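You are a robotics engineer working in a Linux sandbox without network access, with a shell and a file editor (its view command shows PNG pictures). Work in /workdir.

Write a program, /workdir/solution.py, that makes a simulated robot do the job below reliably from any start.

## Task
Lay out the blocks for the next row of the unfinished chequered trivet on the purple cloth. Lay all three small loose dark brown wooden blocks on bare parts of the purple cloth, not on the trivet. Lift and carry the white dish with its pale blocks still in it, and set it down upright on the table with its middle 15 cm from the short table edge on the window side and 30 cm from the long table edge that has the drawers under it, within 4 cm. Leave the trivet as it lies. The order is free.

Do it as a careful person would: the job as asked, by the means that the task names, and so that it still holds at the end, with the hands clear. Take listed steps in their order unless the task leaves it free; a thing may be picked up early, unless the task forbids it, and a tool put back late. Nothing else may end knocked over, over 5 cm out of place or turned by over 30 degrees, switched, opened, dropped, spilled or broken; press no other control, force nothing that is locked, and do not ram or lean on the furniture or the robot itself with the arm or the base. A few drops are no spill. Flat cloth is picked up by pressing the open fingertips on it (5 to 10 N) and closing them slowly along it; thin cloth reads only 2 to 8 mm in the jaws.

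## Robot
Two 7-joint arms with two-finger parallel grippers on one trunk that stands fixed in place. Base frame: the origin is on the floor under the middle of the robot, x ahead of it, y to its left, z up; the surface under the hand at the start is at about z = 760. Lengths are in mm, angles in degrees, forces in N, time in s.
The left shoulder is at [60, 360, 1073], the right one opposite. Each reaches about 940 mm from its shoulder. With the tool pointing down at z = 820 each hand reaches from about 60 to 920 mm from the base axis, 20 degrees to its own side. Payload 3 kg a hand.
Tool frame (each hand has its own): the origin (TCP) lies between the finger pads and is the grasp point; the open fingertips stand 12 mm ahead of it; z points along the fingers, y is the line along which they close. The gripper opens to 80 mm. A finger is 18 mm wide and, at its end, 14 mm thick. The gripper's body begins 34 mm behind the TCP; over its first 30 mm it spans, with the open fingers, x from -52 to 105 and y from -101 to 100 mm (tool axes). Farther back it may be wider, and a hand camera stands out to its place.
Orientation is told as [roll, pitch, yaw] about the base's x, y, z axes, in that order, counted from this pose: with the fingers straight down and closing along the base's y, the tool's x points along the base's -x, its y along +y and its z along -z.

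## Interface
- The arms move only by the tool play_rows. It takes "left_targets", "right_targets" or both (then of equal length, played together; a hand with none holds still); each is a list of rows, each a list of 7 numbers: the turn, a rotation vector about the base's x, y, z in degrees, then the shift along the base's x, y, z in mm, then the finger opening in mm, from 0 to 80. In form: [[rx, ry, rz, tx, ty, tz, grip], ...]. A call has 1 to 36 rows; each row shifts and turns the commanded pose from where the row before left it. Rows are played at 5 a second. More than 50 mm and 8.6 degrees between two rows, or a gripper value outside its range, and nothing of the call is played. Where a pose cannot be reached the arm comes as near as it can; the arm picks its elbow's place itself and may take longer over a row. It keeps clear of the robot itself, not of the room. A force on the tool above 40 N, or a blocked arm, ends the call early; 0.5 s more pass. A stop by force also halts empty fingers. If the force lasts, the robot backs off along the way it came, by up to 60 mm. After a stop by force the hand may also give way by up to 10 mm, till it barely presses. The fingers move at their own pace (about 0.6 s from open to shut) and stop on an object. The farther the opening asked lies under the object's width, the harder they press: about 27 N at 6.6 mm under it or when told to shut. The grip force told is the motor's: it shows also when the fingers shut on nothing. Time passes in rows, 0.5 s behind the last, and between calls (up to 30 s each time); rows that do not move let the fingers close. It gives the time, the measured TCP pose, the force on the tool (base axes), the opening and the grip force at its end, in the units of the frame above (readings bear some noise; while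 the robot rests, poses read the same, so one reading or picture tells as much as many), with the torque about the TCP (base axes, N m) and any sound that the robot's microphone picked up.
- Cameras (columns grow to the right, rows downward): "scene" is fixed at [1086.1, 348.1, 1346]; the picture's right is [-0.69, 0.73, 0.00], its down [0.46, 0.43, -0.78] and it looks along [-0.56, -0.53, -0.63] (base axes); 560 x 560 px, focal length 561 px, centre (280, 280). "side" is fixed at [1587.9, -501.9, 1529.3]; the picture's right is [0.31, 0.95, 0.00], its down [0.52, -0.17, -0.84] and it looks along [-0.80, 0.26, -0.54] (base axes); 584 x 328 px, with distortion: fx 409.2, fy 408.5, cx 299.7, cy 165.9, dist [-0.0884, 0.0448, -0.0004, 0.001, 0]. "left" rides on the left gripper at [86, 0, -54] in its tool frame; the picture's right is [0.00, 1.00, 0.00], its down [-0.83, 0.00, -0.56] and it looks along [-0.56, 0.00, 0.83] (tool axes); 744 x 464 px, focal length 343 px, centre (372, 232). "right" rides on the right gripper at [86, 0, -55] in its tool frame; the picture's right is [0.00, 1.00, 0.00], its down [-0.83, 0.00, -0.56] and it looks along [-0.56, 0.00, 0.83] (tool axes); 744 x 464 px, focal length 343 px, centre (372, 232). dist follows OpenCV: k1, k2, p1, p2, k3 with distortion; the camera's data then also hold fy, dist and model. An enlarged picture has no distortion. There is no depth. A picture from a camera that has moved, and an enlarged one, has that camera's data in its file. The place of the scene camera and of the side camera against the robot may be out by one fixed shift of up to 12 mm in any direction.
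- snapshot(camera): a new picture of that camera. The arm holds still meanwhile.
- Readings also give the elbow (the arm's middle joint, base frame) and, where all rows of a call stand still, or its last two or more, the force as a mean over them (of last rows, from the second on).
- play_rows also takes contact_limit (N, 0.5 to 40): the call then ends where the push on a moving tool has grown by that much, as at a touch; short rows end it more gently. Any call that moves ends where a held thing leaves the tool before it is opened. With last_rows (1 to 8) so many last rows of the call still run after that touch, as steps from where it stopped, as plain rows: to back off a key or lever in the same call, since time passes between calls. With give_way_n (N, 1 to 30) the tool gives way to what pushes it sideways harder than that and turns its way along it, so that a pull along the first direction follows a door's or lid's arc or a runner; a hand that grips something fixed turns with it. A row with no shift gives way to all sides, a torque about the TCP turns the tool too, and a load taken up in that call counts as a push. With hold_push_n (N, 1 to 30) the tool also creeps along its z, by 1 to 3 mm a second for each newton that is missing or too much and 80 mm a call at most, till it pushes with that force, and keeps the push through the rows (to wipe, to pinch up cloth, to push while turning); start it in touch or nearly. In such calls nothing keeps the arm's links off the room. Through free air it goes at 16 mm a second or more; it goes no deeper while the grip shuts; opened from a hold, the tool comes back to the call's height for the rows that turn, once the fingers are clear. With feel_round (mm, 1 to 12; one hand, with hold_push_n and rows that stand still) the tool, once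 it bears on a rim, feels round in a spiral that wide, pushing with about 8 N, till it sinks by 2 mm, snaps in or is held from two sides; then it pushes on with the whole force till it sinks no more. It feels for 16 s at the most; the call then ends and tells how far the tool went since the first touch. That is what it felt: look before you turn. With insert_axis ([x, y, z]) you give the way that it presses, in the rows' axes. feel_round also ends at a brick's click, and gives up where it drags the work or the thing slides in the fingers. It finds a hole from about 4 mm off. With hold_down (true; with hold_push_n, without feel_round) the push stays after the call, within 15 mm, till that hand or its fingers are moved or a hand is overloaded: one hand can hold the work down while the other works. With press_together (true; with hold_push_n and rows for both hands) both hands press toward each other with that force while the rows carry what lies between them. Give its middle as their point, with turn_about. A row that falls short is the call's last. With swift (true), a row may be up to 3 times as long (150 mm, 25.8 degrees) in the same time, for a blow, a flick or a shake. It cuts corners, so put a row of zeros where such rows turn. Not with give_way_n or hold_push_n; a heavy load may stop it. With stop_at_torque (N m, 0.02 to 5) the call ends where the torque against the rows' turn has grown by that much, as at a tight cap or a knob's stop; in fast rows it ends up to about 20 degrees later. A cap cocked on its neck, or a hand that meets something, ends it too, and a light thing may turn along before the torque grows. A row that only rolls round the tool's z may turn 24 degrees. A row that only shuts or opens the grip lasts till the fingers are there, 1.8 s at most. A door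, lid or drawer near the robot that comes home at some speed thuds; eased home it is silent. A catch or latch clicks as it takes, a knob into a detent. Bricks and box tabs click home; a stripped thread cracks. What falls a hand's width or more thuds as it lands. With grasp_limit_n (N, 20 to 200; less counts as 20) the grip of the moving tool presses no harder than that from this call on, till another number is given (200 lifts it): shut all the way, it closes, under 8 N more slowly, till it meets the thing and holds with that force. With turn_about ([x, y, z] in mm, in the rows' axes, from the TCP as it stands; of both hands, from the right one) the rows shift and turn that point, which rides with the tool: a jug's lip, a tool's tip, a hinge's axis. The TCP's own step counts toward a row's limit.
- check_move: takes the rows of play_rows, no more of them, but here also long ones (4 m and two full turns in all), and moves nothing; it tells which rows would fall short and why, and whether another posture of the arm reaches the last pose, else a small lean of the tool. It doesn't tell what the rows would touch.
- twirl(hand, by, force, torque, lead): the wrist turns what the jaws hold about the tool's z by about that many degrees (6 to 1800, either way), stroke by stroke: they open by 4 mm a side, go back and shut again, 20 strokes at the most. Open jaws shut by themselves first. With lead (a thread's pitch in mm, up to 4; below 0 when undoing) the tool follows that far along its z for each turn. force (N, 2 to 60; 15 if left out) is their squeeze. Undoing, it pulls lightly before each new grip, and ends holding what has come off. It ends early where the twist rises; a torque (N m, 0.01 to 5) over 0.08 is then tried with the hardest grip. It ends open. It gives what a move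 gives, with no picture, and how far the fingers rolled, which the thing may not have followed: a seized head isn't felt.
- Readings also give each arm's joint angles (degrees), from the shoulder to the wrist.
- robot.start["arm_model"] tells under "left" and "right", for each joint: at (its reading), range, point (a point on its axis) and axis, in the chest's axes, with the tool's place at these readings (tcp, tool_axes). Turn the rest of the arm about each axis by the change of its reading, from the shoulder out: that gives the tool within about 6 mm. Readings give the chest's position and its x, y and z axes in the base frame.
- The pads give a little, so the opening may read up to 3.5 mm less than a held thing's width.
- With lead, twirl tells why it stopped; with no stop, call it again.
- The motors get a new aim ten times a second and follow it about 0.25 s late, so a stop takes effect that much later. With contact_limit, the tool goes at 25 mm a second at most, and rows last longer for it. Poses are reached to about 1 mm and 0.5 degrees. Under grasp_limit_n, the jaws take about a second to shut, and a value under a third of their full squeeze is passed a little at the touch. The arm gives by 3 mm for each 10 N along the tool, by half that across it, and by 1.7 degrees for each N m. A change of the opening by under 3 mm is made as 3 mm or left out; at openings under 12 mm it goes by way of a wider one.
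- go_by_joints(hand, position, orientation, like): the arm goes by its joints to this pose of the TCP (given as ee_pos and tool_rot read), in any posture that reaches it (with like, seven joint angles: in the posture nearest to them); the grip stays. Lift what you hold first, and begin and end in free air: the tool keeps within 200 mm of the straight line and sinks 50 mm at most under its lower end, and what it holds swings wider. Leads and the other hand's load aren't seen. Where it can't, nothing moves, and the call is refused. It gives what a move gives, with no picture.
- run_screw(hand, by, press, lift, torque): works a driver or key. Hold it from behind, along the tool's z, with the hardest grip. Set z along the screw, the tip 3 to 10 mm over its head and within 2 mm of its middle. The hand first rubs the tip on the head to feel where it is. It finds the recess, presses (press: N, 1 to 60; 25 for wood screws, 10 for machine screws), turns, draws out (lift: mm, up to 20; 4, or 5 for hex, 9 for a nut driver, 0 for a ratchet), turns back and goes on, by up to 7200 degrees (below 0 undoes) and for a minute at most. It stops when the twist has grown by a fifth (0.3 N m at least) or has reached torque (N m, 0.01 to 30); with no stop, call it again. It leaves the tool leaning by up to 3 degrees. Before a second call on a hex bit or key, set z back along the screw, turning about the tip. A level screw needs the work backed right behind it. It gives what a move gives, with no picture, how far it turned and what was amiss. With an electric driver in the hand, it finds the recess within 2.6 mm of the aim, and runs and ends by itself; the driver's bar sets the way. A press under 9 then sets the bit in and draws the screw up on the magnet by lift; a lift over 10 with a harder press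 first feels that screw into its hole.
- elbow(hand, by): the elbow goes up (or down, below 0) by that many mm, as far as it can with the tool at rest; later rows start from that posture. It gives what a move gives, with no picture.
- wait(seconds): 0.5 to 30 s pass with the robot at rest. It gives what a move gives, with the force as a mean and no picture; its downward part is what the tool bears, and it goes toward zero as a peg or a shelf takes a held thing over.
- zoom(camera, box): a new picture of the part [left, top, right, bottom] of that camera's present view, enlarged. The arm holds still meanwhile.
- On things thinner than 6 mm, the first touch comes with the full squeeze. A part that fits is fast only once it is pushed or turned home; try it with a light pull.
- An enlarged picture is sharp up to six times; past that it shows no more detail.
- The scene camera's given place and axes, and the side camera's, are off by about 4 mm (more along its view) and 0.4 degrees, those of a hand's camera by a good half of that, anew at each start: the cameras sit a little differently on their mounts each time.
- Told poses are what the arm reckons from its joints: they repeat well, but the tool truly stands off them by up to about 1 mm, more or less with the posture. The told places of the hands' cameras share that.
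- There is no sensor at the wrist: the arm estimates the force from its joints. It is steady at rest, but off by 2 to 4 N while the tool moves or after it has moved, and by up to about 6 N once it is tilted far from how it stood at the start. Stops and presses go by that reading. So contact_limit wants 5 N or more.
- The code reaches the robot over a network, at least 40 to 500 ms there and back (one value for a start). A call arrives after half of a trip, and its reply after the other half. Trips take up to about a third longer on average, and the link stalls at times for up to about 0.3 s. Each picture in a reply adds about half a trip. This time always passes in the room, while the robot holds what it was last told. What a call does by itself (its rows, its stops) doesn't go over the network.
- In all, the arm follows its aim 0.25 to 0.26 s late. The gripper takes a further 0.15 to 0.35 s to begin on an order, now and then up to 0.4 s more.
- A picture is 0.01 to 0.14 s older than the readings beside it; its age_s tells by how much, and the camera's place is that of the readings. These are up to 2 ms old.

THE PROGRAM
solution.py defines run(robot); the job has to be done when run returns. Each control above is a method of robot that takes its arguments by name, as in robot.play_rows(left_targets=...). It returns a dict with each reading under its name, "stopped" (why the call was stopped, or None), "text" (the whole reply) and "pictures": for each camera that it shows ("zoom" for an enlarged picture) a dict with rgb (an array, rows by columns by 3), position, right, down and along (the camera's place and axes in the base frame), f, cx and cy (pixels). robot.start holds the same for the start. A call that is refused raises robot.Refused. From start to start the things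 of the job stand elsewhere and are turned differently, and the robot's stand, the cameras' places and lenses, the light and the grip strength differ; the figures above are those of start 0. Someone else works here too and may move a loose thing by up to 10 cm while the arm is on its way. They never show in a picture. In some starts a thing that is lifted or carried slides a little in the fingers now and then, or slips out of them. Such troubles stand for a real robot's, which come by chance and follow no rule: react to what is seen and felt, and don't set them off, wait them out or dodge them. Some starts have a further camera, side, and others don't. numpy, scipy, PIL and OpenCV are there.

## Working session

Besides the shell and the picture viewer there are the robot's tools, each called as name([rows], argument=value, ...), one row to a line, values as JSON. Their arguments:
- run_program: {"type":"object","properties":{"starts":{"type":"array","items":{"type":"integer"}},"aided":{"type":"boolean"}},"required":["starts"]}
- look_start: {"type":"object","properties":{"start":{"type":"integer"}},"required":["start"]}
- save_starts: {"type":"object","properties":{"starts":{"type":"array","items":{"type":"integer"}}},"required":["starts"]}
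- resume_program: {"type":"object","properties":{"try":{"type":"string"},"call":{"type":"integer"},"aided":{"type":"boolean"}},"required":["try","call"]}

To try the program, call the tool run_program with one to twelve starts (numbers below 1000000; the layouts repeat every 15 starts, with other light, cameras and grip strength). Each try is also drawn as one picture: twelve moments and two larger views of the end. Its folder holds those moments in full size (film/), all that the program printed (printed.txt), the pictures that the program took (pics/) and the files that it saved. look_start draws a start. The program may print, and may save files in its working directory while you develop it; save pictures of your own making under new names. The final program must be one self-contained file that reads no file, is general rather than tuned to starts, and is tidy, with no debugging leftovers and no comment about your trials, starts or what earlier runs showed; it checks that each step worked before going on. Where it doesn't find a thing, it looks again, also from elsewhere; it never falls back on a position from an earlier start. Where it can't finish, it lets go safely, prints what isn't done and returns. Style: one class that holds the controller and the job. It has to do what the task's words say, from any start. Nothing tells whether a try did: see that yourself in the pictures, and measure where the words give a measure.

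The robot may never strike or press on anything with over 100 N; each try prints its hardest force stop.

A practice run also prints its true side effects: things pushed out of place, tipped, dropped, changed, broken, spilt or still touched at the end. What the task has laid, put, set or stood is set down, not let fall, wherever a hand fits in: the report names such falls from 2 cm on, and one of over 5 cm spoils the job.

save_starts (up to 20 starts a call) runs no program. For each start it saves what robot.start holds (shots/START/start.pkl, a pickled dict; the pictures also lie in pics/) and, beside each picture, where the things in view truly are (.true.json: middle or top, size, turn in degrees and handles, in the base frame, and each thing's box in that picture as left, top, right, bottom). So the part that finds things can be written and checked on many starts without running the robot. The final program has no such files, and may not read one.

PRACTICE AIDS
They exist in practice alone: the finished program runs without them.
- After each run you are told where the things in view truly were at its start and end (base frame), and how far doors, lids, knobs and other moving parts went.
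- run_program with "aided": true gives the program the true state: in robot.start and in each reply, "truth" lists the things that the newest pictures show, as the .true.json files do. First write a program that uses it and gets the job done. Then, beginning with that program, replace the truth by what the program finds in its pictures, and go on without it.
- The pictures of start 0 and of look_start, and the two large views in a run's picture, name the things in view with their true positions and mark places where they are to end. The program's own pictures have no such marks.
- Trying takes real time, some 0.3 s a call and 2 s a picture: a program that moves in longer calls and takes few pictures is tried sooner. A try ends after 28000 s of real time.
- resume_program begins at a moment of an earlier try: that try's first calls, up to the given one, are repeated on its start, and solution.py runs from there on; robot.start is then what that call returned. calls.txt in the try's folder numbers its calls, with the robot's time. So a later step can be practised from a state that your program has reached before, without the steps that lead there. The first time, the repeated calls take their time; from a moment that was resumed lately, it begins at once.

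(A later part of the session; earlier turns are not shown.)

```bash
cd /workdir; sed -n 680,1100p job.py; echo ------; cat wrap.py; echo -----; cat mkdev.sh; cat tr.py
```

```text
            width = BLOCK_LENGTH if quarter else BLOCK_WIDTH
            opening = min(width + 2 * abs(aside) + (18 if skew else 14), 80)
            angle = block.angle + quarter + skew
            xy = block.xy + aside * self.heading(angle + 90) + short * self.heading(angle)
            tips = self.fingertips(xy, angle, opening)
            gap = min([self.gap_to_block(tips, other.xy, other.angle).min() for other in others] + [9])
            cost = (quarter / 9 + abs(skew) + abs(aside) / 2 + 3 * abs(short)
                    + 15 * max(4 - gap, 0) + 10 * max(3 - self.at(clear, tips).min(), 0))
            for hand, pitch in itertools.product(HANDS, (0, -8, -15, -21, 8, 15, 25, 33, 39, 44)):
                if np.linalg.norm(xy - self.shoulder(hand)[:2]) > 900:
                    continue
                for yaw in self.yaws(hand, xy, angle, 180):
                    pose = np.r_[xy, self.touch_height(pitch), 0, pitch, yaw]
                    strain = self.stretch(hand, pose) - EASY_STRETCH
                    if strain < FULL_STRETCH - EASY_STRETCH - 1:
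                        effort = (abs(pitch) / 2 + 2 * max(strain, 0)
                                  + abs(yaw - self.bearing(hand, xy)) / 20
                                  + 5 * max(-self.body_gap(heights, pose), 0))
                        found.append(Grasp(hand, pose, opening, width, cost + effort))
        return sorted(found, key=lambda grasp: grasp.cost)

    def plan_transfer(self, block, spot):
        """A grasp and the pose to carry it to: on the spot, or else where the other hand gets at it."""
        direct = [(grasp.cost + abs(place[5] - grasp.pose[5]) / 20, grasp, place)
                  for grasp in self.grasps(block, awkward=False)
                  for place in self.placings(grasp.hand, spot.xy, spot.angle, grasp.pose[4])]
        cost, grasp, place = min(direct, key=lambda plan: plan[0], default=(np.inf, None, None))
        if cost < 50:
            return grasp, place
        for first in self.grasps(block, awkward=True)[:10]:
            def placed(xy):
                return np.r_[xy, first.pose[2:5], first.pose[5] + self.bearing(first.hand, xy)
                             - self.bearing(first.hand, first.pose)]

            def handy(xy):
                return (np.linalg.norm(xy - self.shoulder("right")[:2]) < 750
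                        and self.stretch(first.hand, placed(xy)) < EASY_STRETCH)

            xy = self.clear_place(block.xy, 55, handy)
            if xy is not None and first.cost + 15 < cost:
                return first, placed(xy)
        return grasp, place

    # ------------------------------------------------------------------ handling the blocks

    def pick_block(self, block, grasp):
        """Take the block and lift it. Returns the height at which it was gripped, or None."""
        hand = grasp.hand
        tips = self.fingertips(grasp.pose[:2], grasp.pose[5], grasp.opening)
        pose = self.raised(grasp.pose, 1.5 + CLOTH_THICKNESS * self.at(self.outline, tips).any())
        above = self.raised(pose, BLOCK_HEIGHT + 4)
        self.opening[hand] = grasp.opening
        if not self.travel(hand, self.drawn_back(above, 45)):
            return None
        self.look(hand)
        if self.block_near(block.xy, 7) is None and self.misses_at(block.xy) < 2:
            return None
        self.home_in(hand, above, pace=15)
        if self.lower(hand, pose) < 2.5:
            if self.state["stopped"]:
                self.move(hand, self.raised(self.aim[hand], 1.3))
            self.grip(hand, 0)
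            if not self.state["stopped"] and BLOCK_HEIGHT - 3 < self.width(hand) < grasp.width + 2.5:
                height = self.measured(hand)[2]
                self.move(hand, self.raised(self.aim[hand], BLOCK_LIFT), pace=10)
                return height
            self.grip(hand, grasp.opening)
        self.move(hand, self.raised(above, 20))
        return None

    def carry_block(self, hand, place):
        """Carry the block low and round the front of the trivet, to just over the place."""
        start = self.aim[hand]
        end = np.r_[place[:2], start[2], place[3:]]
        lane = self.points_of(self.trivet)[:, 0].min() - 45
        path = np.array([start, np.r_[min(start[0], lane), start[1:]],
                         np.r_[min(end[0], lane), end[1:]], end])
        heights = self.heights()
        poses = np.concatenate([np.linspace(a, b, 15) for a, b in zip(path, path[1:])])
        tips = np.concatenate([self.fingertips(pose[:2], pose[5], self.width(hand)) for pose in poses])
        lack = max(self.at(heights, tips).max() + 4 - BLOCK_LIFT,
                   4 - min(self.body_gap(heights, pose) for pose in poses))
        if lack > 0:
            path = [self.raised(pose, lack) for pose in path] + [end]
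        return self.move(hand, *path, pace=22) and self.holding(hand)

    def set_block_down(self, hand, pose):
        """Lower the block to the pose without pressing it on, let go and rise."""
        if self.holding(hand) and self.lower(hand, pose) > 0.3:
            touched = self.aim[hand]
            self.move(hand, self.raised(touched, 5), self.raised(touched, 1.5), pace=2)
        self.grip(hand, max(self.width(hand) + 0.8, BLOCK_WIDTH) + 2 * RELEASE_PLAY)
        self.move(hand, self.raised(self.aim[hand], 35), pace=12)

    def transfer(self, block, spot):
        """Move a block onto the spot or toward it. True if it was lifted."""
        grasp, place = self.plan_transfer(block, spot)
        height = grasp and self.pick_block(block, grasp)
        if height is None:
            self.misses.append(block.xy)
            self.look_at(block.xy, 280)
            return False
        hand = grasp.hand
        self.carries += 1
        self.blocks = [other for other in self.blocks if np.linalg.norm(other.xy - block.xy) > 8]
        arrived = self.holding(hand) and self.carry_block(hand, place)
        end = place if arrived else self.aim[hand]
        on_cloth = np.int32(self.at(self.outline, [block.xy, end[:2]]))
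        rise = CLOTH_THICKNESS * (on_cloth[1] - on_cloth[0])
        self.set_block_down(hand, np.r_[end[:2], height + rise + RELEASE_HEIGHT, end[3:]])
        if not (arrived and on_cloth[1]):
            self.look_at(end[:2], 260, hand)
        return True

    def next_block(self):
        """A loose block, just seen from close by. The table is searched while none is known."""
        for search in range(1, 6):
            while self.loose_blocks():
                xy = self.loose_blocks()[0].xy
                self.look_at(xy, 175, twist=(0, 0, 35, 35, -35, -35)[self.misses_at(xy)])
                block = self.block_near(xy, 12)
                if block is not None and not self.is_laid(block):
                    return block
                self.misses += [xy, xy]
            self.survey(search, until=self.loose_blocks)
        return None

    def lay_blocks(self):
        """Go on until the cloth shows all the blocks. Returns how many are missing."""
        for attempt in itertools.count():
            view = self.look_at_cloth(190 + 15 * (attempt % 2))
            missing = max(BLOCK_COUNT - sum(map(self.is_laid, view.blocks)), 0)
            spot = self.choose_spot(view, missing)
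            if spot is None or attempt == 20:
                return missing
            for _ in range(12):
                block = self.next_block()
                if block is None:
                    return missing
                if self.transfer(block, spot):
                    break

    # ------------------------------------------------------------------ the dish

    def find_dish(self, view):
        """The middle of the dish: a white disc of its size with a darker outside."""
        rgb, seen = self.plan_view(view.picture, TABLE_Z + DISH_HEIGHT - 0.5)
        white = cv2.GaussianBlur(np.log(rgb.min(axis=2) + 15), (0, 0), 0.8)
        pale = (rgb.min(axis=2) > 0.6 * rgb.max(axis=2)) & (rgb.min(axis=2) > 50)
        signed = np.where(seen, np.where(pale, 1, -1), 0).astype(np.float32)
        distance = np.hypot(*np.mgrid[-95:96, -95:96]) - DISH_RADIUS
        inside, outside = (distance > -22) & (distance < -3), (distance > 3) & (distance < 12)
        fit = cv2.filter2D(signed, -1, np.float32(inside / inside.sum() - outside / outside.sum()))
        if fit.max() < 0.9:
            return None
        centre = np.unravel_index(fit.argmax(), MAP_SHAPE) + MAP_ORIGIN
        rays = self.heading(np.arange(0, 360, 3)).T
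        radii = np.arange(DISH_RADIUS - 12, DISH_RADIUS + 12)
        samples = centre + rays[:, None] * radii[:, None]
        profile = self.at(white, samples)
        fall = profile[:, :-3] - profile[:, 3:]
        good = self.at(seen, samples).all(axis=1) & (fall.max(axis=1) > 0.3)
        rim = (centre + rays * (radii[fall.argmax(axis=1)] + 1.5)[:, None])[good]
        if len(rim) < 45:
            return None
        circle = least_squares(lambda c: np.linalg.norm(rim - c[:2], axis=1) - c[2],
                               np.r_[centre, DISH_RADIUS], loss="cauchy")
        round_enough = np.median(abs(circle.fun)) < 2.5 and abs(circle.x[2] - DISH_RADIUS) < 9
        return circle.x[:2] if round_enough else None

    def note_dish(self, view):
        centre = self.find_dish(view)
        if centre is not None:
            self.dish = centre
        return centre is not None

    def locate_dish(self):
        """Look at the dish from close by, searching for it if it is not where it was."""
        for attempt in range(4):
            if self.dish is not None:
                last = self.dish
                if any(self.note_dish(self.look_at(last, distance, "right")) for distance in (290, 380)):
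                    return np.linalg.norm(self.dish - last) < 25 or self.note_dish(
                        self.look_at(self.dish, 290, "right"))
            self.dish = None
            self.survey(attempt + 1, until=lambda: self.dish is not None)
        return False

    def rim_pose(self, centre, facing, side, yaw):
        """The pose that pinches the rim, pointing toward the dish's middle along facing."""
        return np.r_[centre - (DISH_RADIUS - 2.5) * self.heading(facing),
                     TABLE_Z + DISH_HEIGHT - 3.2, -side * RIM_LEAN, 0, yaw]

    def hand_room(self, clear, centre, facing, side):
        """How far the outer finger, the low end of the gripper and its camera stay from things."""
        def part(out, length, width, across=0.0):
            return self.rectangle(centre - out * self.heading(facing), facing, length, width, across)

        room = [self.at(clear, part(*size)).min()
                for size in ((107, 10, 18), (160, 70, 40), (100, 44, 40, -side * 92))]
        return min(room[0] + 10, 25) + min(room[1], 25) + min(room[2], 25)

    def plan_dish(self, goal):
        """The poses that grip the dish here and at the goal, with the most room round the hand."""
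        off_table = (MAP_POINTS - self.corner) @ self.inward[0] < 20
        plans = []
        maps = []
        for centre in (self.dish, goal):
            own = np.linalg.norm(MAP_POINTS - centre, axis=2) < DISH_RADIUS + 16
            maps.append(self.room_in(self.morph(self.plain | off_table | own, cv2.MORPH_CLOSE, 11)))
        for hand, facing, side in itertools.product(HANDS, range(-180, 180, 10), (1, -1)):
            for yaw, swing in itertools.product(self.yaws(hand, self.dish, facing + 90 * side),
                                                (0, 12, -12, 24, -24, 40, -40, 60, -60, 90, -90)):
                start = self.rim_pose(self.dish, facing, side, yaw)
                end = self.rim_pose(goal, facing + swing, side, yaw + swing)
                if (max(self.stretch(hand, pose) for pose in (start, end)) < EASY_STRETCH + 4
                        and np.isclose(self.yaws(hand, end, end[5]), end[5]).any()):
                    room = (2 * self.hand_room(maps[0], self.dish, facing, side)
                            + self.hand_room(maps[1], goal, facing + swing, side))
                    askew = abs((facing - self.bearing(hand, self.dish) + 180) % 360 - 180)
                    cost = abs(swing) / 3 + 10 * (abs(swing) > 25) + askew / 10 - room
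                    plans.append((cost, hand, start, end))
        return min(plans, key=lambda plan: plan[0])[1:] if plans else None

    def levelled(self, pose, height):
        """The pose over a rim pose in which the dish hangs level."""
        return np.r_[pose[:2], pose[2] + height, np.sign(pose[3]) * WALL_LEAN, pose[4:]]

    def pick_dish(self, hand, pose):
        """Pinch the rim and lift the dish level. True if it hangs in the fingers."""
        self.opening[hand] = 22.0
        if not self.travel(hand, self.drawn_back(pose, 70)):
            return False
        centre = self.find_dish(self.look(hand))
        if centre is None or np.linalg.norm(centre - self.dish) > 13:
            return False
        self.home_in(hand, self.drawn_back(pose, 25), pace=15)
        if self.lower(hand, pose) < 3:
            self.grip(hand, 0)
            if self.holding(hand) and self.width(hand) < 12:
                self.carries += 1
                self.move(hand, self.levelled(pose, 12), pace=10)
                self.move(hand, self.levelled(pose, DISH_LIFT), pace=6)
                return self.holding(hand)
        self.release_dish(hand)
        return False

    def set_dish_down(self, hand, pose):
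        """Lower the dish, straightening the tool for the last bit to keep its body off the table."""
        if self.holding(hand):
            self.lower(hand, self.levelled(pose, 12), pace=4)
            self.move(hand, self.raised(pose, 1), pace=8)
        self.release_dish(hand)

    def release_dish(self, hand):
        self.grip(hand, 20)
        self.move(hand, self.drawn_back(self.aim[hand], 45), pace=10)

    def move_dish(self):
        """Go on until the dish is seen at its place. True if it is."""
        goal = self.corner + np.linalg.solve(self.inward, [DISH_FROM_SHORT_EDGE, DISH_FROM_LONG_EDGE])
        for attempt in range(9):
            if not self.locate_dish():
                return False
            if np.linalg.norm(self.dish - goal) < DISH_TOLERANCE:
                return True
            plan = self.plan_dish(goal)
            if plan is None or attempt == 8:
                return False
            hand, start, end = plan
            if self.pick_dish(hand, start):
                self.move(hand, self.levelled(end, DISH_LIFT), pace=16)
                here = self.aim[hand]
                self.dish = here[:2] + DISH_RADIUS * self.heading(here[5] + 90 * np.sign(here[3]))
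                self.set_dish_down(hand, np.r_[here[:2], end[2:5], here[5]])
            elif self.opening[hand] == 0:
                self.release_dish(hand)
        return False

    # ------------------------------------------------------------------ the job

    def find(self, finder):
        """Run a finder, looking over the table again from elsewhere for as long as it fails."""
        for attempt in range(1, 4):
            if finder():
                return True
            self.survey(attempt)
        return finder()

    def let_go(self):
        """Set down whatever a hand still holds, and take both hands away."""
        for hand in HANDS:
            if self.holding(hand):
                self.lower(hand, self.raised(self.measured(hand), -60))
                self.grip(hand, self.width(hand) + 12)
            self.park(hand)

    def run(self):
        missing, dish_placed = BLOCK_COUNT, False
        try:
            self.survey()
            for hand in ("right", "left"):
                self.calibrate(hand)
            corner_found = self.find(self.find_corner)
            cloth_found = self.find(self.find_cloth)
            for _ in range(3):      # a round in which nothing has to be carried is the last check
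                carries = self.carries
                if cloth_found:
                    missing = self.lay_blocks()
                dish_placed = corner_found and self.move_dish()
                if self.carries == carries:
                    break
        except self.robot.Refused as refusal:
            print(f"The robot refused a call: {refusal}")
        self.let_go()
        if missing:
            print(f"Not done: {missing} of the dark blocks were not seen on the cloth.")
        if not dish_placed:
            print("Not done: the dish was not seen at its place.")
        if dish_placed and not missing:
            print("Done: the blocks lie on the cloth and the dish stands at its place.")


def run(robot):
    TrivetJob(robot).run()
------


# ---------------------------------------------------------------- development wrapper
import json, time, traceback, pickle
_log = open('trace.txt', 'w')
def _p(*a):
    print(*a, file=_log, flush=True)
def _f(v):
    if isinstance(v, Block): return f"B({v.xy.round(1)},{v.angle:.0f},{v.contrast:.2f})"
    if isinstance(v, Grasp): return f"G({v.hand},{v.pose.round(1)},o{v.opening:.0f},c{v.cost:.0f})"
    if isinstance(v, View): return "view"
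    if isinstance(v, np.ndarray): return str(v.round(1)) if v.size < 10 else 'arr'
    if isinstance(v, (list, tuple)): return '[' + ', '.join(_f(x) for x in v) + ']'
    if isinstance(v, float): return f"{v:.1f}"
    if callable(v): return 'fn'
    return str(v)
class _Spy:
    def __init__(s, r):
        s.r = r; s.start = r.start; s.n = 0; s.pics = 0; s.truth = {}; s.log = []
    def __getattr__(s, k):
        v = getattr(s.r, k)
        if k == 'Refused' or not callable(v): return v
        def call(**kw):
            out = v(**kw); s.n += 1
            if k == 'play_rows':
                h = 'left' if 'left_targets' in kw else 'right'
                _p(f"      #{s.n} t{out['time']} {h} n{len(kw[h+'_targets'])} {out[h+'_ee_pos']} {out[h+'_tool_rot']} w{out[h+'_width']} F{out[h+'_ft_force']} M{out[h+'_moment']} {out['stopped'] or ''}",
                   ' '.join(l for l in out['text'].splitlines() if any(w in l.lower() for w in ('sound', 'heard', 'short', 'slid', 'left the'))))
            else:
                _p(f"      #{s.n} {k} {kw}")
            if 'truth' in out and k in ('snapshot', 'zoom'):
                s.log.append((s.n, kw.get('camera'), out['truth'])); json.dump(s.log, open('log.json', 'w'))
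                _p("        truth", [(*t['centre'], t.get('yaw'), t.get('tilt')) for t in out['truth'] if t['name'] in ('dark wooden block', 'white dish')])
            return out
        return call
def _wrap(name):
    f = getattr(TrivetJob, name)
    def g(self, *a, **k):
        _p(f"> {name}", _f(a)); t = time.process_time()
        r = f(self, *a, **k)
        extra = _f(self.blocks) if name == 'look' else _f(self.mount_error[a[0]]) if name == 'calibrate' else _f([self.corner, self.inward]) if name == 'find_corner' else ''
        _p(f"< {name} = {_f(r)} {extra} cpu{time.process_time() - t:.1f}")
        return r
    setattr(TrivetJob, name, g)
for _n in 'look calibrate find_corner find_cloth choose_spot plan_transfer pick_block carry_block set_block_down find_dish plan_dish pick_dish set_dish_down survey lay_blocks move_dish check_hold'.split():
    if hasattr(TrivetJob, _n): _wrap(_n)
_sb, _sd = TrivetJob.set_block_down, TrivetJob.set_dish_down
def _sb2(self, hand, pose):
    self.robot.snapshot(camera=hand); _p('INHAND', self.robot.n, hand, *self.measured(hand)); _sb(self, hand, pose)
def _sd2(self, hand, pose):
    self.robot.snapshot(camera=hand); _p('INHANDDISH', self.robot.n, hand, *self.measured(hand)); _sd(self, hand, pose)
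TrivetJob.set_block_down, TrivetJob.set_dish_down = _sb2, _sd2
def run(robot):
    np.set_printoptions(suppress=True)
    job = TrivetJob(_Spy(robot))
    try:
        job.run()
    except Exception:
        _p(traceback.format_exc()); print(traceback.format_exc()[-900:])
    cv2.imwrite('maps.png', np.dstack([job.plain * 120 + job.trivet * 130, job.purple * 255, job.outline * 200]).astype(np.uint8))
-----
cat /workdir/job.py /workdir/wrap.py > /workdir/solution.py
import sys,re
# compact trace: python tr.py run [level]
run=sys.argv[1]; lvl=int(sys.argv[2]) if len(sys.argv)>2 else 0
last=None; n='';t=''
for l in open(f'runs/{run}/trace.txt'):
    l=l.rstrip()
    m=re.match(r'\s+#(\d+)( t[\d.]+)?',l)
    if m:
        n=m.group(1); t=m.group(2) or t
        tail=l.split('] ')[-1].strip() if ' M[' in l else ''
        if tail and (lvl or 'as much as was asked' not in tail) and not tail.endswith(']'): print(l.strip()[:330])
        elif lvl>1 and ' M[' in l: print(l.strip()[:200])
        continue
    if l.startswith('        truth'):
        T=eval(l[14:])
        if last is not None:
            ch=[x for x in T if not any(sum(abs(a-b) for a,b in zip(x[:3],y[:3]))<4 for y in last)]
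            if ch: print(f'   #{n}{t} truth changed:',' '.join('(%.0f,%.0f,%.0f y%.0f t%s)'%x for x in ch))
        else: print('truth',' '.join('(%.0f,%.0f y%.0f)'%(x[0],x[1],x[3]) for x in T))
        last=(last or [])+T if last is None else T+[y for y in last if False]
        continue
    k=l[2:].split(' ')[0]
    if l.startswith('> '):
        if k in('survey',) or (k=='look' and lvl>1): print(f'#{n}',l)
        if k=='pick_block' and lvl: print(l[:150])
        continue
    if l.startswith('< '):
        l=re.sub(r' +cpu.*','',l); l=re.sub(r'\.0?(?=[ \],])','',l); l=re.sub(r'  +',' ',l)
        if k in('look',):
            if lvl>1: print(l[:200])
            continue
        if k in('survey','set_block_down','set_dish_down') or (k=='find_dish' and 'None' in l): continue
        if not lvl and (k in ('choose_spot','find_dish') and 'None' not in l or l.strip() in('< carry_block = True','< find_cloth = True')): continue
        print(f'#{n}',l[2:170])
    elif not l.startswith((' [','INHAND')): print(l[:200])
```

```bash
cd /workdir; ls runs | tail -8; for r in runs/013_*; do echo == $r; python tr.py $(basename $r) 0; tail -2 $r/calls.txt | cut -c1-150; done
```

```text
011_start9
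012_start12
012_start13
012_start14
013_start102
013_start117
013_start131
013_start146
== runs/013_start102
# > survey []
#26 calibrate = None [-0.9 0.8 1.7 -0 -0 0 ]
#35 calibrate = None [-0.4 -2.2 1 0 0 0 ]
#37 find_corner = True [[554.9 416.9], [[ 1 0]
#45 plan_transfer = [G(left,[797.6 96 772 0 0 -30 ],o27,c1), [690 40 772 0 0 -37.2]]
#51 pick_block = 773.7
#63 plan_transfer = [G(right,[690.2 42.5 772 0 0 -36 ],o27,c3), [ 798 -118 772 0 0 23.2]]
#69 pick_block = 774.2
#79 plan_transfer = [G(left,[790.7 155.8 772 0 0 39 ],o27,c3), [680 60 772 0 0 28.8]]
#85 pick_block = 773.7
#97 plan_transfer = [G(right,[679.8 60.9 772 0 0 30 ],o27,c0), [778 -94 772 0 0 113.2]]
#103 pick_block = 773.2
#115 plan_transfer = [G(left,[ 915 165.5 775 0 39 -189 ],o27,c31), [ 748 -16 775 0 39 -156.8]]
#121 pick_block = 775.8
#130 choose_spot = None
#130 lay_blocks = 0
#132 plan_dish = [right, [ 671.7 -405.9 781.8 -22 0 80 ], [630.8 133.1 781.8 -22 0 80 ]]
#139 pick_dish = True
#147 move_dish = True
#149 choose_spot = None
#149 lay_blocks = 0
#151 move_dish = True
152 385.6 s play_rows
153 390.1 s play_rows
== runs/013_start117
# > survey []
#26 calibrate = None [-0.5 0.4 0.1 0 0 0 ]
#35 calibrate = None [ 0.3 0.3 1.6 -0 0 -0 ]
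#37 find_corner = True [[553.1 418.5], [[ 1 0]
#45 plan_transfer = [G(left,[796.8 99 772 0 0 -30 ],o27,c1), [690 40 772 0 0 -37.4]]
#51 pick_block = 773.5
#63 plan_transfer = [G(right,[688.3 38.3 772 0 0 -36 ],o27,c3), [ 794 -114 772 0 0 23.2]]
#69 pick_block = 773.3
#79 plan_transfer = [G(left,[789.5 158.1 772 0 0 39 ],o27,c3), [680 60 772 0 0 28.6]]
#85 pick_block = 773.5
#97 plan_transfer = [G(right,[676.9 58.2 772 0 0 27 ],o27,c0), [776 -94 772 0 0 113.2]]
#103 pick_block = 773.1
#115 plan_transfer = [G(left,[ 914.6 168 775 0 39 -189 ],o27,c29), [ 750 -16 775 0 39 -156.8]]
#121 pick_block = 776.0
#130 choose_spot = None
#130 lay_blocks = 0
#132 plan_dish = [right, [ 671.3 -406 781.8 -22 0 80 ], [629.6 135.3 781.8 -22 0 80 ]]
#139 pick_dish = True
#147 move_dish = True
#149 choose_spot = None
#149 lay_blocks = 0
#151 move_dish = True
152 370.9 s play_rows
153 375.4 s play_rows
== runs/013_start131
# > survey []
#26 calibrate = None [ 0.3 0.6 -0.3 -0 0 0 ]
#35 calibrate = None [1.8 0.5 0.6 0 0 0 ]
#37 find_corner = True [[555.7 367.4], [[ 1 0]
#46 plan_transfer = [G(right,[677.8 94.7 772 0 0 -21 ],o27,c3), [ 798 -170 772 0 0 23.2]]
#52 pick_block = 773.2
#64 plan_transfer = [G(right,[748.9 86.1 774.4 0 -21 84 ],o27,c13), [ 778 -148 774.4 0 -21 113.2]]
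#71 pick_block = 775.8
#83 plan_transfer = [G(left,[ 897.8 83 774.9 0 44 -171 ],o80,c89), [ 710 10 774.9 0 44 -181 ]]
#89 pick_block = 775.9
#102 plan_transfer = [G(right,[712.4 12.2 772 0 0 87 ],o27,c3), [748 -64 772 0 0 23.2]]
#108 pick_block = 773.8
#115 choose_spot = None
#115 lay_blocks = 0
#117 plan_dish = [right, [ 675.7 -442.8 781.8 -22 0 70 ], [633.4 96.1 781.8 -22 0 70 ]]
#124 pick_dish = True
#132 move_dish = True
#134 choose_spot = None
#134 lay_blocks = 0
#136 move_dish = True
136 302.8 s snapshot
137 309.7 s play_rows
== runs/013_start146
# > survey []
#26 calibrate = None [ 1 1.5 0.8 -0 0 0 ]
#35 calibrate = None [ 0.7 1.3 0.4 -0 -0 -0 ]
#37 find_corner = True [[553.7 369.7], [[ 1 0]
#44 plan_transfer = [G(right,[675.6 97.9 772 0 0 -18 ],o27,c3), [ 796 -166 772 0 0 23.2]]
#50 pick_block = 773.2
#60 plan_transfer = [G(right,[749.9 86.2 774.4 0 -21 84 ],o27,c13), [ 776 -144 774.4 0 -21 113.2]]
#67 pick_block = 775.3
#79 plan_transfer = [G(left,[ 898.1 83.7 774.9 0 44 -171 ],o80,c89), [ 710 10 774.9 0 44 -181.1]]
#85 pick_block = 777.0
#98 plan_transfer = [G(right,[712 8.6 772 0 0 90 ],o27,c3), [748 -64 772 0 0 23.2]]
#104 pick_block = 773.1
#111 choose_spot = None
#111 lay_blocks = 0
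#113 plan_dish = [right, [ 671.8 -454.9 781.8 -22 0 80 ], [628.6 84.9 781.8 -22 0 80 ]]
#120 pick_dish = True
#128 move_dish = True
#130 choose_spot = None
#130 lay_blocks = 0
#132 move_dish = True
133 314.4 s play_rows
134 318.4 s play_rows
```

run_program(starts=[1000,1001,1002,1003,1004])

```text
start 1000: the program ran to its end; ended at 265 s after 114 calls; force stops 0; side effects: none; picture: runs/014_start1000/film.png
truly, at the start (base frame, mm): dark wooden block middle [708.0, 67.0, 764.0], turned -119.0 degrees; microfibre cloth middle [850.0, 5.0, 761.0], its own corners [[910.0, 115.0, 762.0], [727.0, 39.0, 762.0], [789.0, -107.0, 762.0], [974.0, -26.0, 762.0]], 100% lying open; dark wooden block middle [667.0, 130.0, 764.0], turned 124.0 degrees; dark wooden block middle [784.0, 151.0, 764.0], turned -138.0 degrees; white dish middle [750.0, -370.0, 772.0], turned 180.0 degrees; bamboo mat top [1300.0, -160.0, 760.0], turned -180.0 degrees; line spool middle [686.0, -218.0, 771.0], turned 180.0 degrees; threading needle middle [690.0, -92.0, 761.0], turned -80.0 degrees; spool line middle [745.0, -233.0, 764.0]; pale wooden block middle [717.0, -347.0, 768.0], turned -32.0 degrees; pale wooden block middle [748.0, -344.0, 776.0], turned 8.0 degrees; pale wooden block middle [740.0, -347.0, 768.0], turned -69.0 degrees; pale wooden block middle [753.0, -337.0, 768.0], turned -68.0 degrees; pale wooden block middle [741.0, -367.0, 776.0], turned 32.0 degrees; working line middle [732.0, -17.0, 762.0]; pale wooden block middle [736.0, -375.0, 768.0], turned -69.0 degrees
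truly, at the end (base frame, mm): dark wooden block middle [797.0, -67.0, 767.0], turned -157.0 degrees; microfibre cloth middle [850.0, 5.0, 761.0], its own corners [[910.0, 115.0, 762.0], [727.0, 39.0, 762.0], [789.0, -107.0, 762.0], [974.0, -26.0, 762.0]], 100% lying open; dark wooden block middle [781.0, -46.0, 767.0], turned 113.0 degrees; dark wooden block middle [748.0, 36.0, 768.0], turned -157.0 degrees; white dish middle [713.0, 173.0, 772.0], turned 170.0 degrees; bamboo mat top [1300.0, -160.0, 760.0], turned -180.0 degrees; rubber stamp middle [615.0, -500.0, 797.0], turned -180.0 degrees; ink pad middle [750.0, -520.0, 768.0], turned -90.0 degrees
truly, parts that move: block pair turns from 0 (shut) to 16 (open) degrees: -0.1 at the start, -0.1 to -0 on the way, -0 at the end; block pair turns from 0 (shut) to 16 (open) degrees: -1.5 at the start, -1.5 to -1.5 on the way, -1.5 at the end; block pair turns from 0 (shut) to 16 (open) degrees: -0.1 at the start, -0.1 to -0 on the way, -0 at the end; block pair turns from 0 (shut) to 16 (open) degrees: 0 at the start, 0 to 0.1 on the way, 0.1 at the end; block pair turns from 0 (shut) to 16 (open) degrees: 0.1 at the start, 0.1 to 0.1 on the way, 0.1 at the end; block pair turns from 0 (shut) to 16 (open) degrees: -0.1 at the start, -0.1 to -0 on the way, -0 at the end; block pair turns from 0 (shut) to 16 (open) degrees: -0.8 at the start, -0.8 to -0.8 on the way, -0.8 at the end; block pair turns from 0 (shut) to 16 (open) degrees: 0.1 at the start, 0.1 to 0.1 on the way, 0.1 at the end
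Done: the blocks lie on the cloth and the dish stands at its place.

start 1001: the program ran to its end; ended at 332 s after 135 calls; force stops 0; side effects: none; picture: runs/014_start1001/film.png
truly, at the start (base frame, mm): dark wooden block middle [677.0, 95.0, 764.0], turned 155.0 degrees; microfibre cloth middle [850.0, -95.0, 761.0], its own corners [[910.0, 15.0, 762.0], [727.0, -61.0, 762.0], [789.0, -207.0, 762.0], [974.0, -126.0, 762.0]], 100% lying open; dark wooden block middle [904.0, 63.0, 764.0], turned 100.0 degrees; dark wooden block middle [749.0, 87.0, 764.0], turned 86.0 degrees; white dish middle [750.0, -470.0, 772.0], turned 180.0 degrees; bamboo mat top [1300.0, -261.0, 760.0], turned 180.0 degrees; threading needle middle [690.0, -193.0, 761.0], turned -80.0 degrees; line spool middle [686.0, -319.0, 771.0], turned 180.0 degrees; working line middle [732.0, -118.0, 762.0]; spool line middle [745.0, -333.0, 764.0]; outer strung block middle [778.0, -102.0, 766.0], turned -48.0 degrees; block pair middle [787.0, -67.0, 767.0], turned to -0.1 degrees (shut 0.0, open 16.0); inner strung block middle [801.0, -89.0, 766.0], turned -62.0 degrees; block pair middle [811.0, -112.0, 766.0], turned to -0.1 degrees (shut 0.0, open 16.0); block pair middle [823.0, -135.0, 766.0], turned to -0.1 degrees (shut 0.0, open 16.0); pale wooden block middle [716.0, -447.0, 768.0], turned -33.0 degrees
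truly, at the end (base frame, mm): dark wooden block middle [797.0, -170.0, 767.0], turned -157.0 degrees; microfibre cloth middle [850.0, -95.0, 761.0], its own corners [[910.0, 15.0, 762.0], [727.0, -61.0, 762.0], [789.0, -207.0, 762.0], [974.0, -126.0, 762.0]], 100% lying open; dark wooden block middle [753.0, -67.0, 767.0], turned 24.0 degrees; dark wooden block middle [778.0, -148.0, 767.0], turned 113.0 degrees; white dish middle [703.0, 77.0, 772.0], turned -177.0 degrees; bamboo mat top [1300.0, -261.0, 760.0], turned 180.0 degrees; rubber stamp middle [615.0, -600.0, 797.0], turned 180.0 degrees; ink pad middle [749.0, -620.0, 768.0], turned -90.0 degrees; line spool middle [686.0, -319.0, 771.0], turned 180.0 degrees; spool line middle [745.0, -333.0, 764.0]
truly, parts that move: block pair turns from 0 (shut) to 16 (open) degrees: -0.1 at the start, -0.1 to -0 on the way, -0 at the end; block pair turns from 0 (shut) to 16 (open) degrees: -0.1 at the start, -0.1 to -0 on the way, -0 at the end; block pair turns from 0 (shut) to 16 (open) degrees: -0.1 at the start, -0.1 to -0 on the way, -0 at the end; block pair turns from 0 (shut) to 16 (open) degrees: -0.1 at the start, -0.1 to -0.1 on the way, -0.1 at the end; block pair turns from 0 (shut) to 16 (open) degrees: -1.5 at the start, -1.5 to -1.5 on the way, -1.5 at the end; block pair turns from 0 (shut) to 16 (open) degrees: 0 at the start, 0 to 0.1 on the way, 0.1 at the end; block pair turns from 0 (shut) to 16 (open) degrees: -0.1 at the start, -0.1 to -0 on the way, -0 at the end; block pair turns from 0 (shut) to 16 (open) degrees: 0.1 at the start, 0.1 to 0.1 on the way, 0.1 at the end
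Done: the blocks lie on the cloth and the dish stands at its place.

start 1002: the program ran to its end; ended at 466 s after 172 calls; force stops 0; side effects: none; picture: runs/014_start1002/film.png
truly, at the start (base frame, mm): dark wooden block middle [915.0, 166.0, 764.0], turned 171.0 degrees; microfibre cloth middle [850.0, -45.0, 761.0], its own corners [[910.0, 65.0, 762.0], [727.0, -11.0, 762.0], [789.0, -157.0, 762.0], [974.0, -76.0, 762.0]], 100% lying open; dark wooden block middle [797.0, 97.0, 764.0], turned -30.0 degrees; dark wooden block middle [790.0, 156.0, 764.0], turned 38.0 degrees; white dish middle [750.0, -420.0, 772.0], turned 180.0 degrees; line spool middle [686.0, -269.0, 771.0], turned 180.0 degrees; spool line middle [745.0, -283.0, 764.0]; pale wooden block middle [716.0, -397.0, 768.0], turned -33.0 degrees; threading needle middle [690.0, -143.0, 761.0], turned -80.0 degrees; pale wooden block middle [747.0, -394.0, 776.0], turned 7.0 degrees; pale wooden block middle [740.0, -397.0, 768.0], turned -69.0 degrees; pale wooden block middle [741.0, -418.0, 776.0], turned 32.0 degrees; pale wooden block middle [753.0, -388.0, 768.0], turned -68.0 degrees; pale wooden block middle [736.0, -426.0, 768.0], turned -69.0 degrees; pale wooden block middle [751.0, -423.0, 768.0], turned -66.0 degrees; pale wooden block middle [760.0, -426.0, 776.0], turned 14.0 degrees
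truly, at the end (base frame, mm): dark wooden block middle [750.0, -18.0, 768.0], turned -157.0 degrees; microfibre cloth middle [850.0, -45.0, 761.0], its own corners [[910.0, 65.0, 762.0], [727.0, -11.0, 762.0], [789.0, -157.0, 762.0], [974.0, -76.0, 762.0]], 100% lying open; dark wooden block middle [801.0, -126.0, 767.0], turned 23.0 degrees; dark wooden block middle [783.0, -107.0, 767.0], turned 113.0 degrees; white dish middle [703.0, 115.0, 772.0], turned 175.0 degrees; rubber stamp middle [615.0, -550.0, 797.0], turned 180.0 degrees; ink pad middle [750.0, -570.0, 768.0], turned -90.0 degrees; line spool middle [686.0, -269.0, 771.0], turned 180.0 degrees
truly, parts that move: block pair turns from 0 (shut) to 16 (open) degrees: -1.5 at the start, -1.5 to -1.5 on the way, -1.5 at the end; block pair turns from 0 (shut) to 16 (open) degrees: 0 at the start, 0 to 0.1 on the way, 0.1 at the end; block pair turns from 0 (shut) to 16 (open) degrees: -0.1 at the start, -0.1 to -0 on the way, -0 at the end; block pair turns from 0 (shut) to 16 (open) degrees: 0.1 at the start, 0.1 to 0.1 on the way, 0.1 at the end; block pair turns from 0 (shut) to 16 (open) degrees: 0.1 at the start, 0.1 to 0.1 on the way, 0.1 at the end; block pair turns from 0 (shut) to 16 (open) degrees: 0 at the start, 0 to 0 on the way, 0 at the end; block pair turns from 0 (shut) to 16 (open) degrees: -0.1 at the start, -0.1 to -0 on the way, -0 at the end; block pair turns from 0 (shut) to 16 (open) degrees: -0.8 at the start, -0.8 to -0.8 on the way, -0.8 at the end
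Done: the blocks lie on the cloth and the dish stands at its place.

start 1003: the program ran to its end; ended at 261 s after 113 calls; force stops 0; side effects: none; picture: runs/014_start1003/film.png
truly, at the start (base frame, mm): dark wooden block middle [661.0, 47.0, 764.0], turned -29.0 degrees; microfibre cloth middle [850.0, -45.0, 761.0], its own corners [[910.0, 65.0, 762.0], [727.0, -11.0, 762.0], [789.0, -157.0, 762.0], [974.0, -76.0, 762.0]], 100% lying open; dark wooden block middle [725.0, 83.0, 764.0], turned 108.0 degrees; dark wooden block middle [622.0, 106.0, 764.0], turned -169.0 degrees; white dish middle [750.0, -420.0, 772.0], turned 180.0 degrees; bamboo mat top [1300.0, -210.0, 760.0], turned -180.0 degrees; line spool middle [686.0, -268.0, 771.0], turned 180.0 degrees; spool line middle [745.0, -283.0, 764.0]; pale wooden block middle [717.0, -397.0, 768.0], turned -32.0 degrees; pale wooden block middle [748.0, -394.0, 776.0], turned 8.0 degrees; pale wooden block middle [740.0, -397.0, 768.0], turned -69.0 degrees; pale wooden block middle [741.0, -417.0, 776.0], turned 32.0 degrees; threading needle middle [690.0, -142.0, 761.0], turned -80.0 degrees; pale wooden block middle [753.0, -387.0, 768.0], turned -68.0 degrees; pale wooden block middle [736.0, -425.0, 768.0], turned -69.0 degrees; pale wooden block middle [751.0, -422.0, 768.0], turned -66.0 degrees
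truly, at the end (base frame, mm): dark wooden block middle [799.0, -122.0, 767.0], turned 24.0 degrees; microfibre cloth middle [850.0, -45.0, 761.0], its own corners [[910.0, 65.0, 762.0], [727.0, -11.0, 762.0], [789.0, -157.0, 762.0], [974.0, -76.0, 762.0]], 100% lying open; dark wooden block middle [755.0, -18.0, 767.0], turned 23.0 degrees; dark wooden block middle [780.0, -99.0, 767.0], turned 114.0 degrees; white dish middle [705.0, 115.0, 772.0], turned 172.0 degrees; bamboo mat top [1300.0, -210.0, 760.0], turned -180.0 degrees; rubber stamp middle [615.0, -550.0, 797.0], turned -180.0 degrees; ink pad middle [750.0, -570.0, 768.0], turned -90.0 degrees; line spool middle [686.0, -268.0, 771.0], turned 180.0 degrees
truly, parts that move: block pair turns from 0 (shut) to 16 (open) degrees: -1.5 at the start, -1.5 to -1.5 on the way, -1.5 at the end; block pair turns from 0 (shut) to 16 (open) degrees: 0 at the start, 0 to 0.1 on the way, 0.1 at the end; block pair turns from 0 (shut) to 16 (open) degrees: -0.1 at the start, -0.1 to -0 on the way, -0 at the end; block pair turns from 0 (shut) to 16 (open) degrees: 0.1 at the start, 0.1 to 0.1 on the way, 0.1 at the end; block pair turns from 0 (shut) to 16 (open) degrees: 0.1 at the start, 0.1 to 0.1 on the way, 0.1 at the end; block pair turns from 0 (shut) to 16 (open) degrees: 0 at the start, 0 to 0 on the way, 0 at the end; block pair turns from 0 (shut) to 16 (open) degrees: -0.1 at the start, -0.1 to -0 on the way, -0 at the end; block pair turns from 0 (shut) to 16 (open) degrees: -0.1 at the start, -0.1 to -0 on the way, -0 at the end
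Done: the blocks lie on the cloth and the dish stands at its place.

start 1004: the program ran to its end; ended at 274 s after 114 calls; force stops 0; side effects: none; picture: runs/014_start1004/film.png
truly, at the start (base frame, mm): dark wooden block middle [830.0, 148.0, 764.0], turned 64.0 degrees; microfibre cloth middle [850.0, 5.0, 761.0], its own corners [[910.0, 115.0, 762.0], [727.0, 39.0, 762.0], [789.0, -107.0, 762.0], [974.0, -26.0, 762.0]], 100% lying open; dark wooden block middle [653.0, 150.0, 764.0], turned 32.0 degrees; dark wooden block middle [627.0, 196.0, 764.0], turned 131.0 degrees; white dish middle [750.0, -370.0, 772.0], turned 180.0 degrees; bamboo mat top [1300.0, -161.0, 760.0], turned 180.0 degrees; line spool middle [686.0, -219.0, 771.0], turned 180.0 degrees; pale wooden block middle [717.0, -347.0, 768.0], turned -33.0 degrees; spool line middle [745.0, -233.0, 764.0]; pale wooden block middle [747.0, -344.0, 776.0], turned 7.0 degrees; pale wooden block middle [741.0, -368.0, 776.0], turned 32.0 degrees; pale wooden block middle [740.0, -347.0, 768.0], turned -69.0 degrees; pale wooden block middle [753.0, -338.0, 768.0], turned -68.0 degrees; pale wooden block middle [736.0, -376.0, 768.0], turned -69.0 degrees; threading needle middle [690.0, -93.0, 761.0], turned -80.0 degrees; pale wooden block middle [761.0, -376.0, 776.0], turned 14.0 degrees
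truly, at the end (base frame, mm): dark wooden block middle [751.0, 34.0, 768.0], turned 24.0 degrees; microfibre cloth middle [850.0, 5.0, 761.0], its own corners [[910.0, 115.0, 762.0], [727.0, 39.0, 762.0], [789.0, -107.0, 762.0], [974.0, -26.0, 762.0]], 100% lying open; dark wooden block middle [798.0, -69.0, 767.0], turned 23.0 degrees; dark wooden block middle [780.0, -50.0, 767.0], turned 113.0 degrees; white dish middle [703.0, 166.0, 772.0], turned 173.0 degrees; bamboo mat top [1300.0, -161.0, 760.0], turned 180.0 degrees; rubber stamp middle [615.0, -500.0, 797.0], turned 180.0 degrees; ink pad middle [750.0, -520.0, 768.0], turned -90.0 degrees
truly, parts that move: block pair turns from 0 (shut) to 16 (open) degrees: -0.1 at the start, -0.1 to -0 on the way, -0 at the end; block pair turns from 0 (shut) to 16 (open) degrees: -0.1 at the start, -0.1 to -0 on the way, -0 at the end; block pair turns from 0 (shut) to 16 (open) degrees: -1.5 at the start, -1.5 to -1.5 on the way, -1.5 at the end; block pair turns from 0 (shut) to 16 (open) degrees: 0 at the start, 0 to 0.1 on the way, 0.1 at the end; block pair turns from 0 (shut) to 16 (open) degrees: 0.1 at the start, 0.1 to 0.1 on the way, 0.1 at the end; block pair turns from 0 (shut) to 16 (open) degrees: -0.1 at the start, -0.1 to -0 on the way, -0 at the end; block pair turns from 0 (shut) to 16 (open) degrees: -0.8 at the start, -0.8 to -0.8 on the way, -0.8 at the end; block pair turns from 0 (shut) to 16 (open) degrees: 0.1 at the start, 0.1 to 0.1 on the way, 0.1 at the end
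Done: the blocks lie on the cloth and the dish stands at its place.
```

```bash
cd /workdir; for r in runs/014_*; do echo == $r; python tr.py $(basename $r) 0 | grep -v "calibrate\|find_corner\|choose_spot"; done
```

```text
== runs/014_start1000
# > survey []
#44 plan_transfer = [G(right,[708.2 69.2 773.1 0 -8 60 ],o27,c5), [798 -66 773.1 0 -8 23.6]]
#50 pick_block = 775.2
#59 plan_transfer = [G(right,[666.5 130.9 772 0 0 123 ],o27,c4), [780 -46 772 0 0 113.6]]
#65 pick_block = 773.9
#76 plan_transfer = [G(left,[785 150.4 772 0 0 39 ],o27,c3), [748 36 772 0 0 23.6]]
#82 pick_block = 773.7
#90 lay_blocks = 0
#92 plan_dish = [right, [ 672.5 -355.5 781.8 -22 0 80 ], [633.2 199.8 781.8 -22 0 68 ]]
#99 pick_dish = True
#108 move_dish = True
#110 lay_blocks = 0
#112 move_dish = True
== runs/014_start1001
# > survey []
#45 plan_transfer = [G(right,[675.6 93.6 772 0 0 -21 ],o27,c3), [ 796 -170 772 0 0 23]]
#51 pick_block = 773.4
#61 plan_transfer = [G(right,[748.2 87.7 774.4 0 -21 84 ],o27,c13), [ 776 -148 774.4 0 -21 113 ]]
#68 pick_block = 775.2
#80 plan_transfer = [G(left,[ 899 84.5 774.9 0 44 -171 ],o80,c81), [ 710 10 774.9 0 44 -181.1]]
#86 pick_block = 776.6
#99 plan_transfer = [G(right,[710.2 4.4 772 0 0 90 ],o27,c3), [748 -68 772 0 0 23]]
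#105 pick_block = 773.7
#112 lay_blocks = 0
#114 plan_dish = [right, [ 670.6 -457.4 781.8 -22 0 80 ], [626.2 83.9 781.8 -22 0 80 ]]
#121 pick_dish = True
#129 move_dish = True
#131 lay_blocks = 0
#133 move_dish = True
== runs/014_start1002
# > survey []
#45 plan_transfer = [G(left,[797.6 95 772 0 0 -30 ],o27,c1), [690 40 772 0 0 -37.2]]
#51 pick_block = 773.5
#63 plan_transfer = [G(right,[690.9 41 772 0 0 -36 ],o27,c3), [ 802 -126 772 0 0 23]]
#69 pick_block = 774.3
#79 plan_transfer = [G(left,[789.8 153.9 772 0 0 36 ],o27,c3), [680 60 772 0 0 25.9]]
#85 pick_block = 773.9
#97 plan_transfer = [G(right,[684.4 60.7 772 0 0 27 ],o27,c0), [ 782 -104 772 0 0 113]]
#103 pick_block = 773.6
#115 plan_transfer = [G(left,[ 914.8 176.3 775 0 39 -177 ],o55,c47), [ 690 40 775 0 39 -191.8]]
#121 pick_block = 776.8
#134 plan_transfer = [G(left,[691.1 39.2 772 0 0 -12 ],o27,c1), [752 -16 772 0 0 23]]
#141 pick_block = 774.0
#149 lay_blocks = 0
#151 plan_dish = [right, [ 678 -393.7 781.8 -22 0 70 ], [632.1 146.8 781.8 -22 0 70 ]]
#158 pick_dish = True
#166 move_dish = True
#168 lay_blocks = 0
#170 move_dish = True
== runs/014_start1003
# > survey []
#44 plan_transfer = [G(right,[662.2 45.5 772 0 0 -27 ],o27,c3), [ 800 -120 772 0 0 23.5]]
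#50 pick_block = 773.3
#59 plan_transfer = [G(right,[623.1 104.5 772 0 0 12 ],o27,c1), [ 780 -100 772 0 0 -66.5]]
#65 pick_block = 774.0
#74 plan_transfer = [G(left,[726.1 80.9 772 0 0 -75 ],o27,c3), [ 752 -18 772 0 0 -156.5]]
#81 pick_block = 773.6
#90 lay_blocks = 0
#92 plan_dish = [right, [ 677.4 -394.1 781.8 -22 0 70 ], [632.3 147.8 781.8 -22 0 70 ]]
#99 pick_dish = True
#107 move_dish = True
#109 lay_blocks = 0
#111 move_dish = True
== runs/014_start1004
# > survey []
#44 plan_transfer = [G(right,[652.5 149.1 772 0 0 30 ],o27,c1), [796 -70 772 0 0 23.2]]
#50 pick_block = 772.9
#59 plan_transfer = [G(left,[625.7 195.3 773.9 0 -15 -48 ],o27,c9), [778 -50 773.9 0 -15 -66.8]]
#66 pick_block = 775.4
#77 plan_transfer = [G(left,[828.7 148.3 773.9 0 -15 60 ],o27,c14), [750 34 773.9 0 -15 23.2]]
#83 pick_block = 774.9
#91 lay_blocks = 0
#93 plan_dish = [right, [ 674.6 -343.8 781.8 -22 0 70 ], [631.6 199.2 781.8 -22 0 70 ]]
#100 pick_dish = True
#108 move_dish = True
#110 lay_blocks = 0
#112 move_dish = True
```

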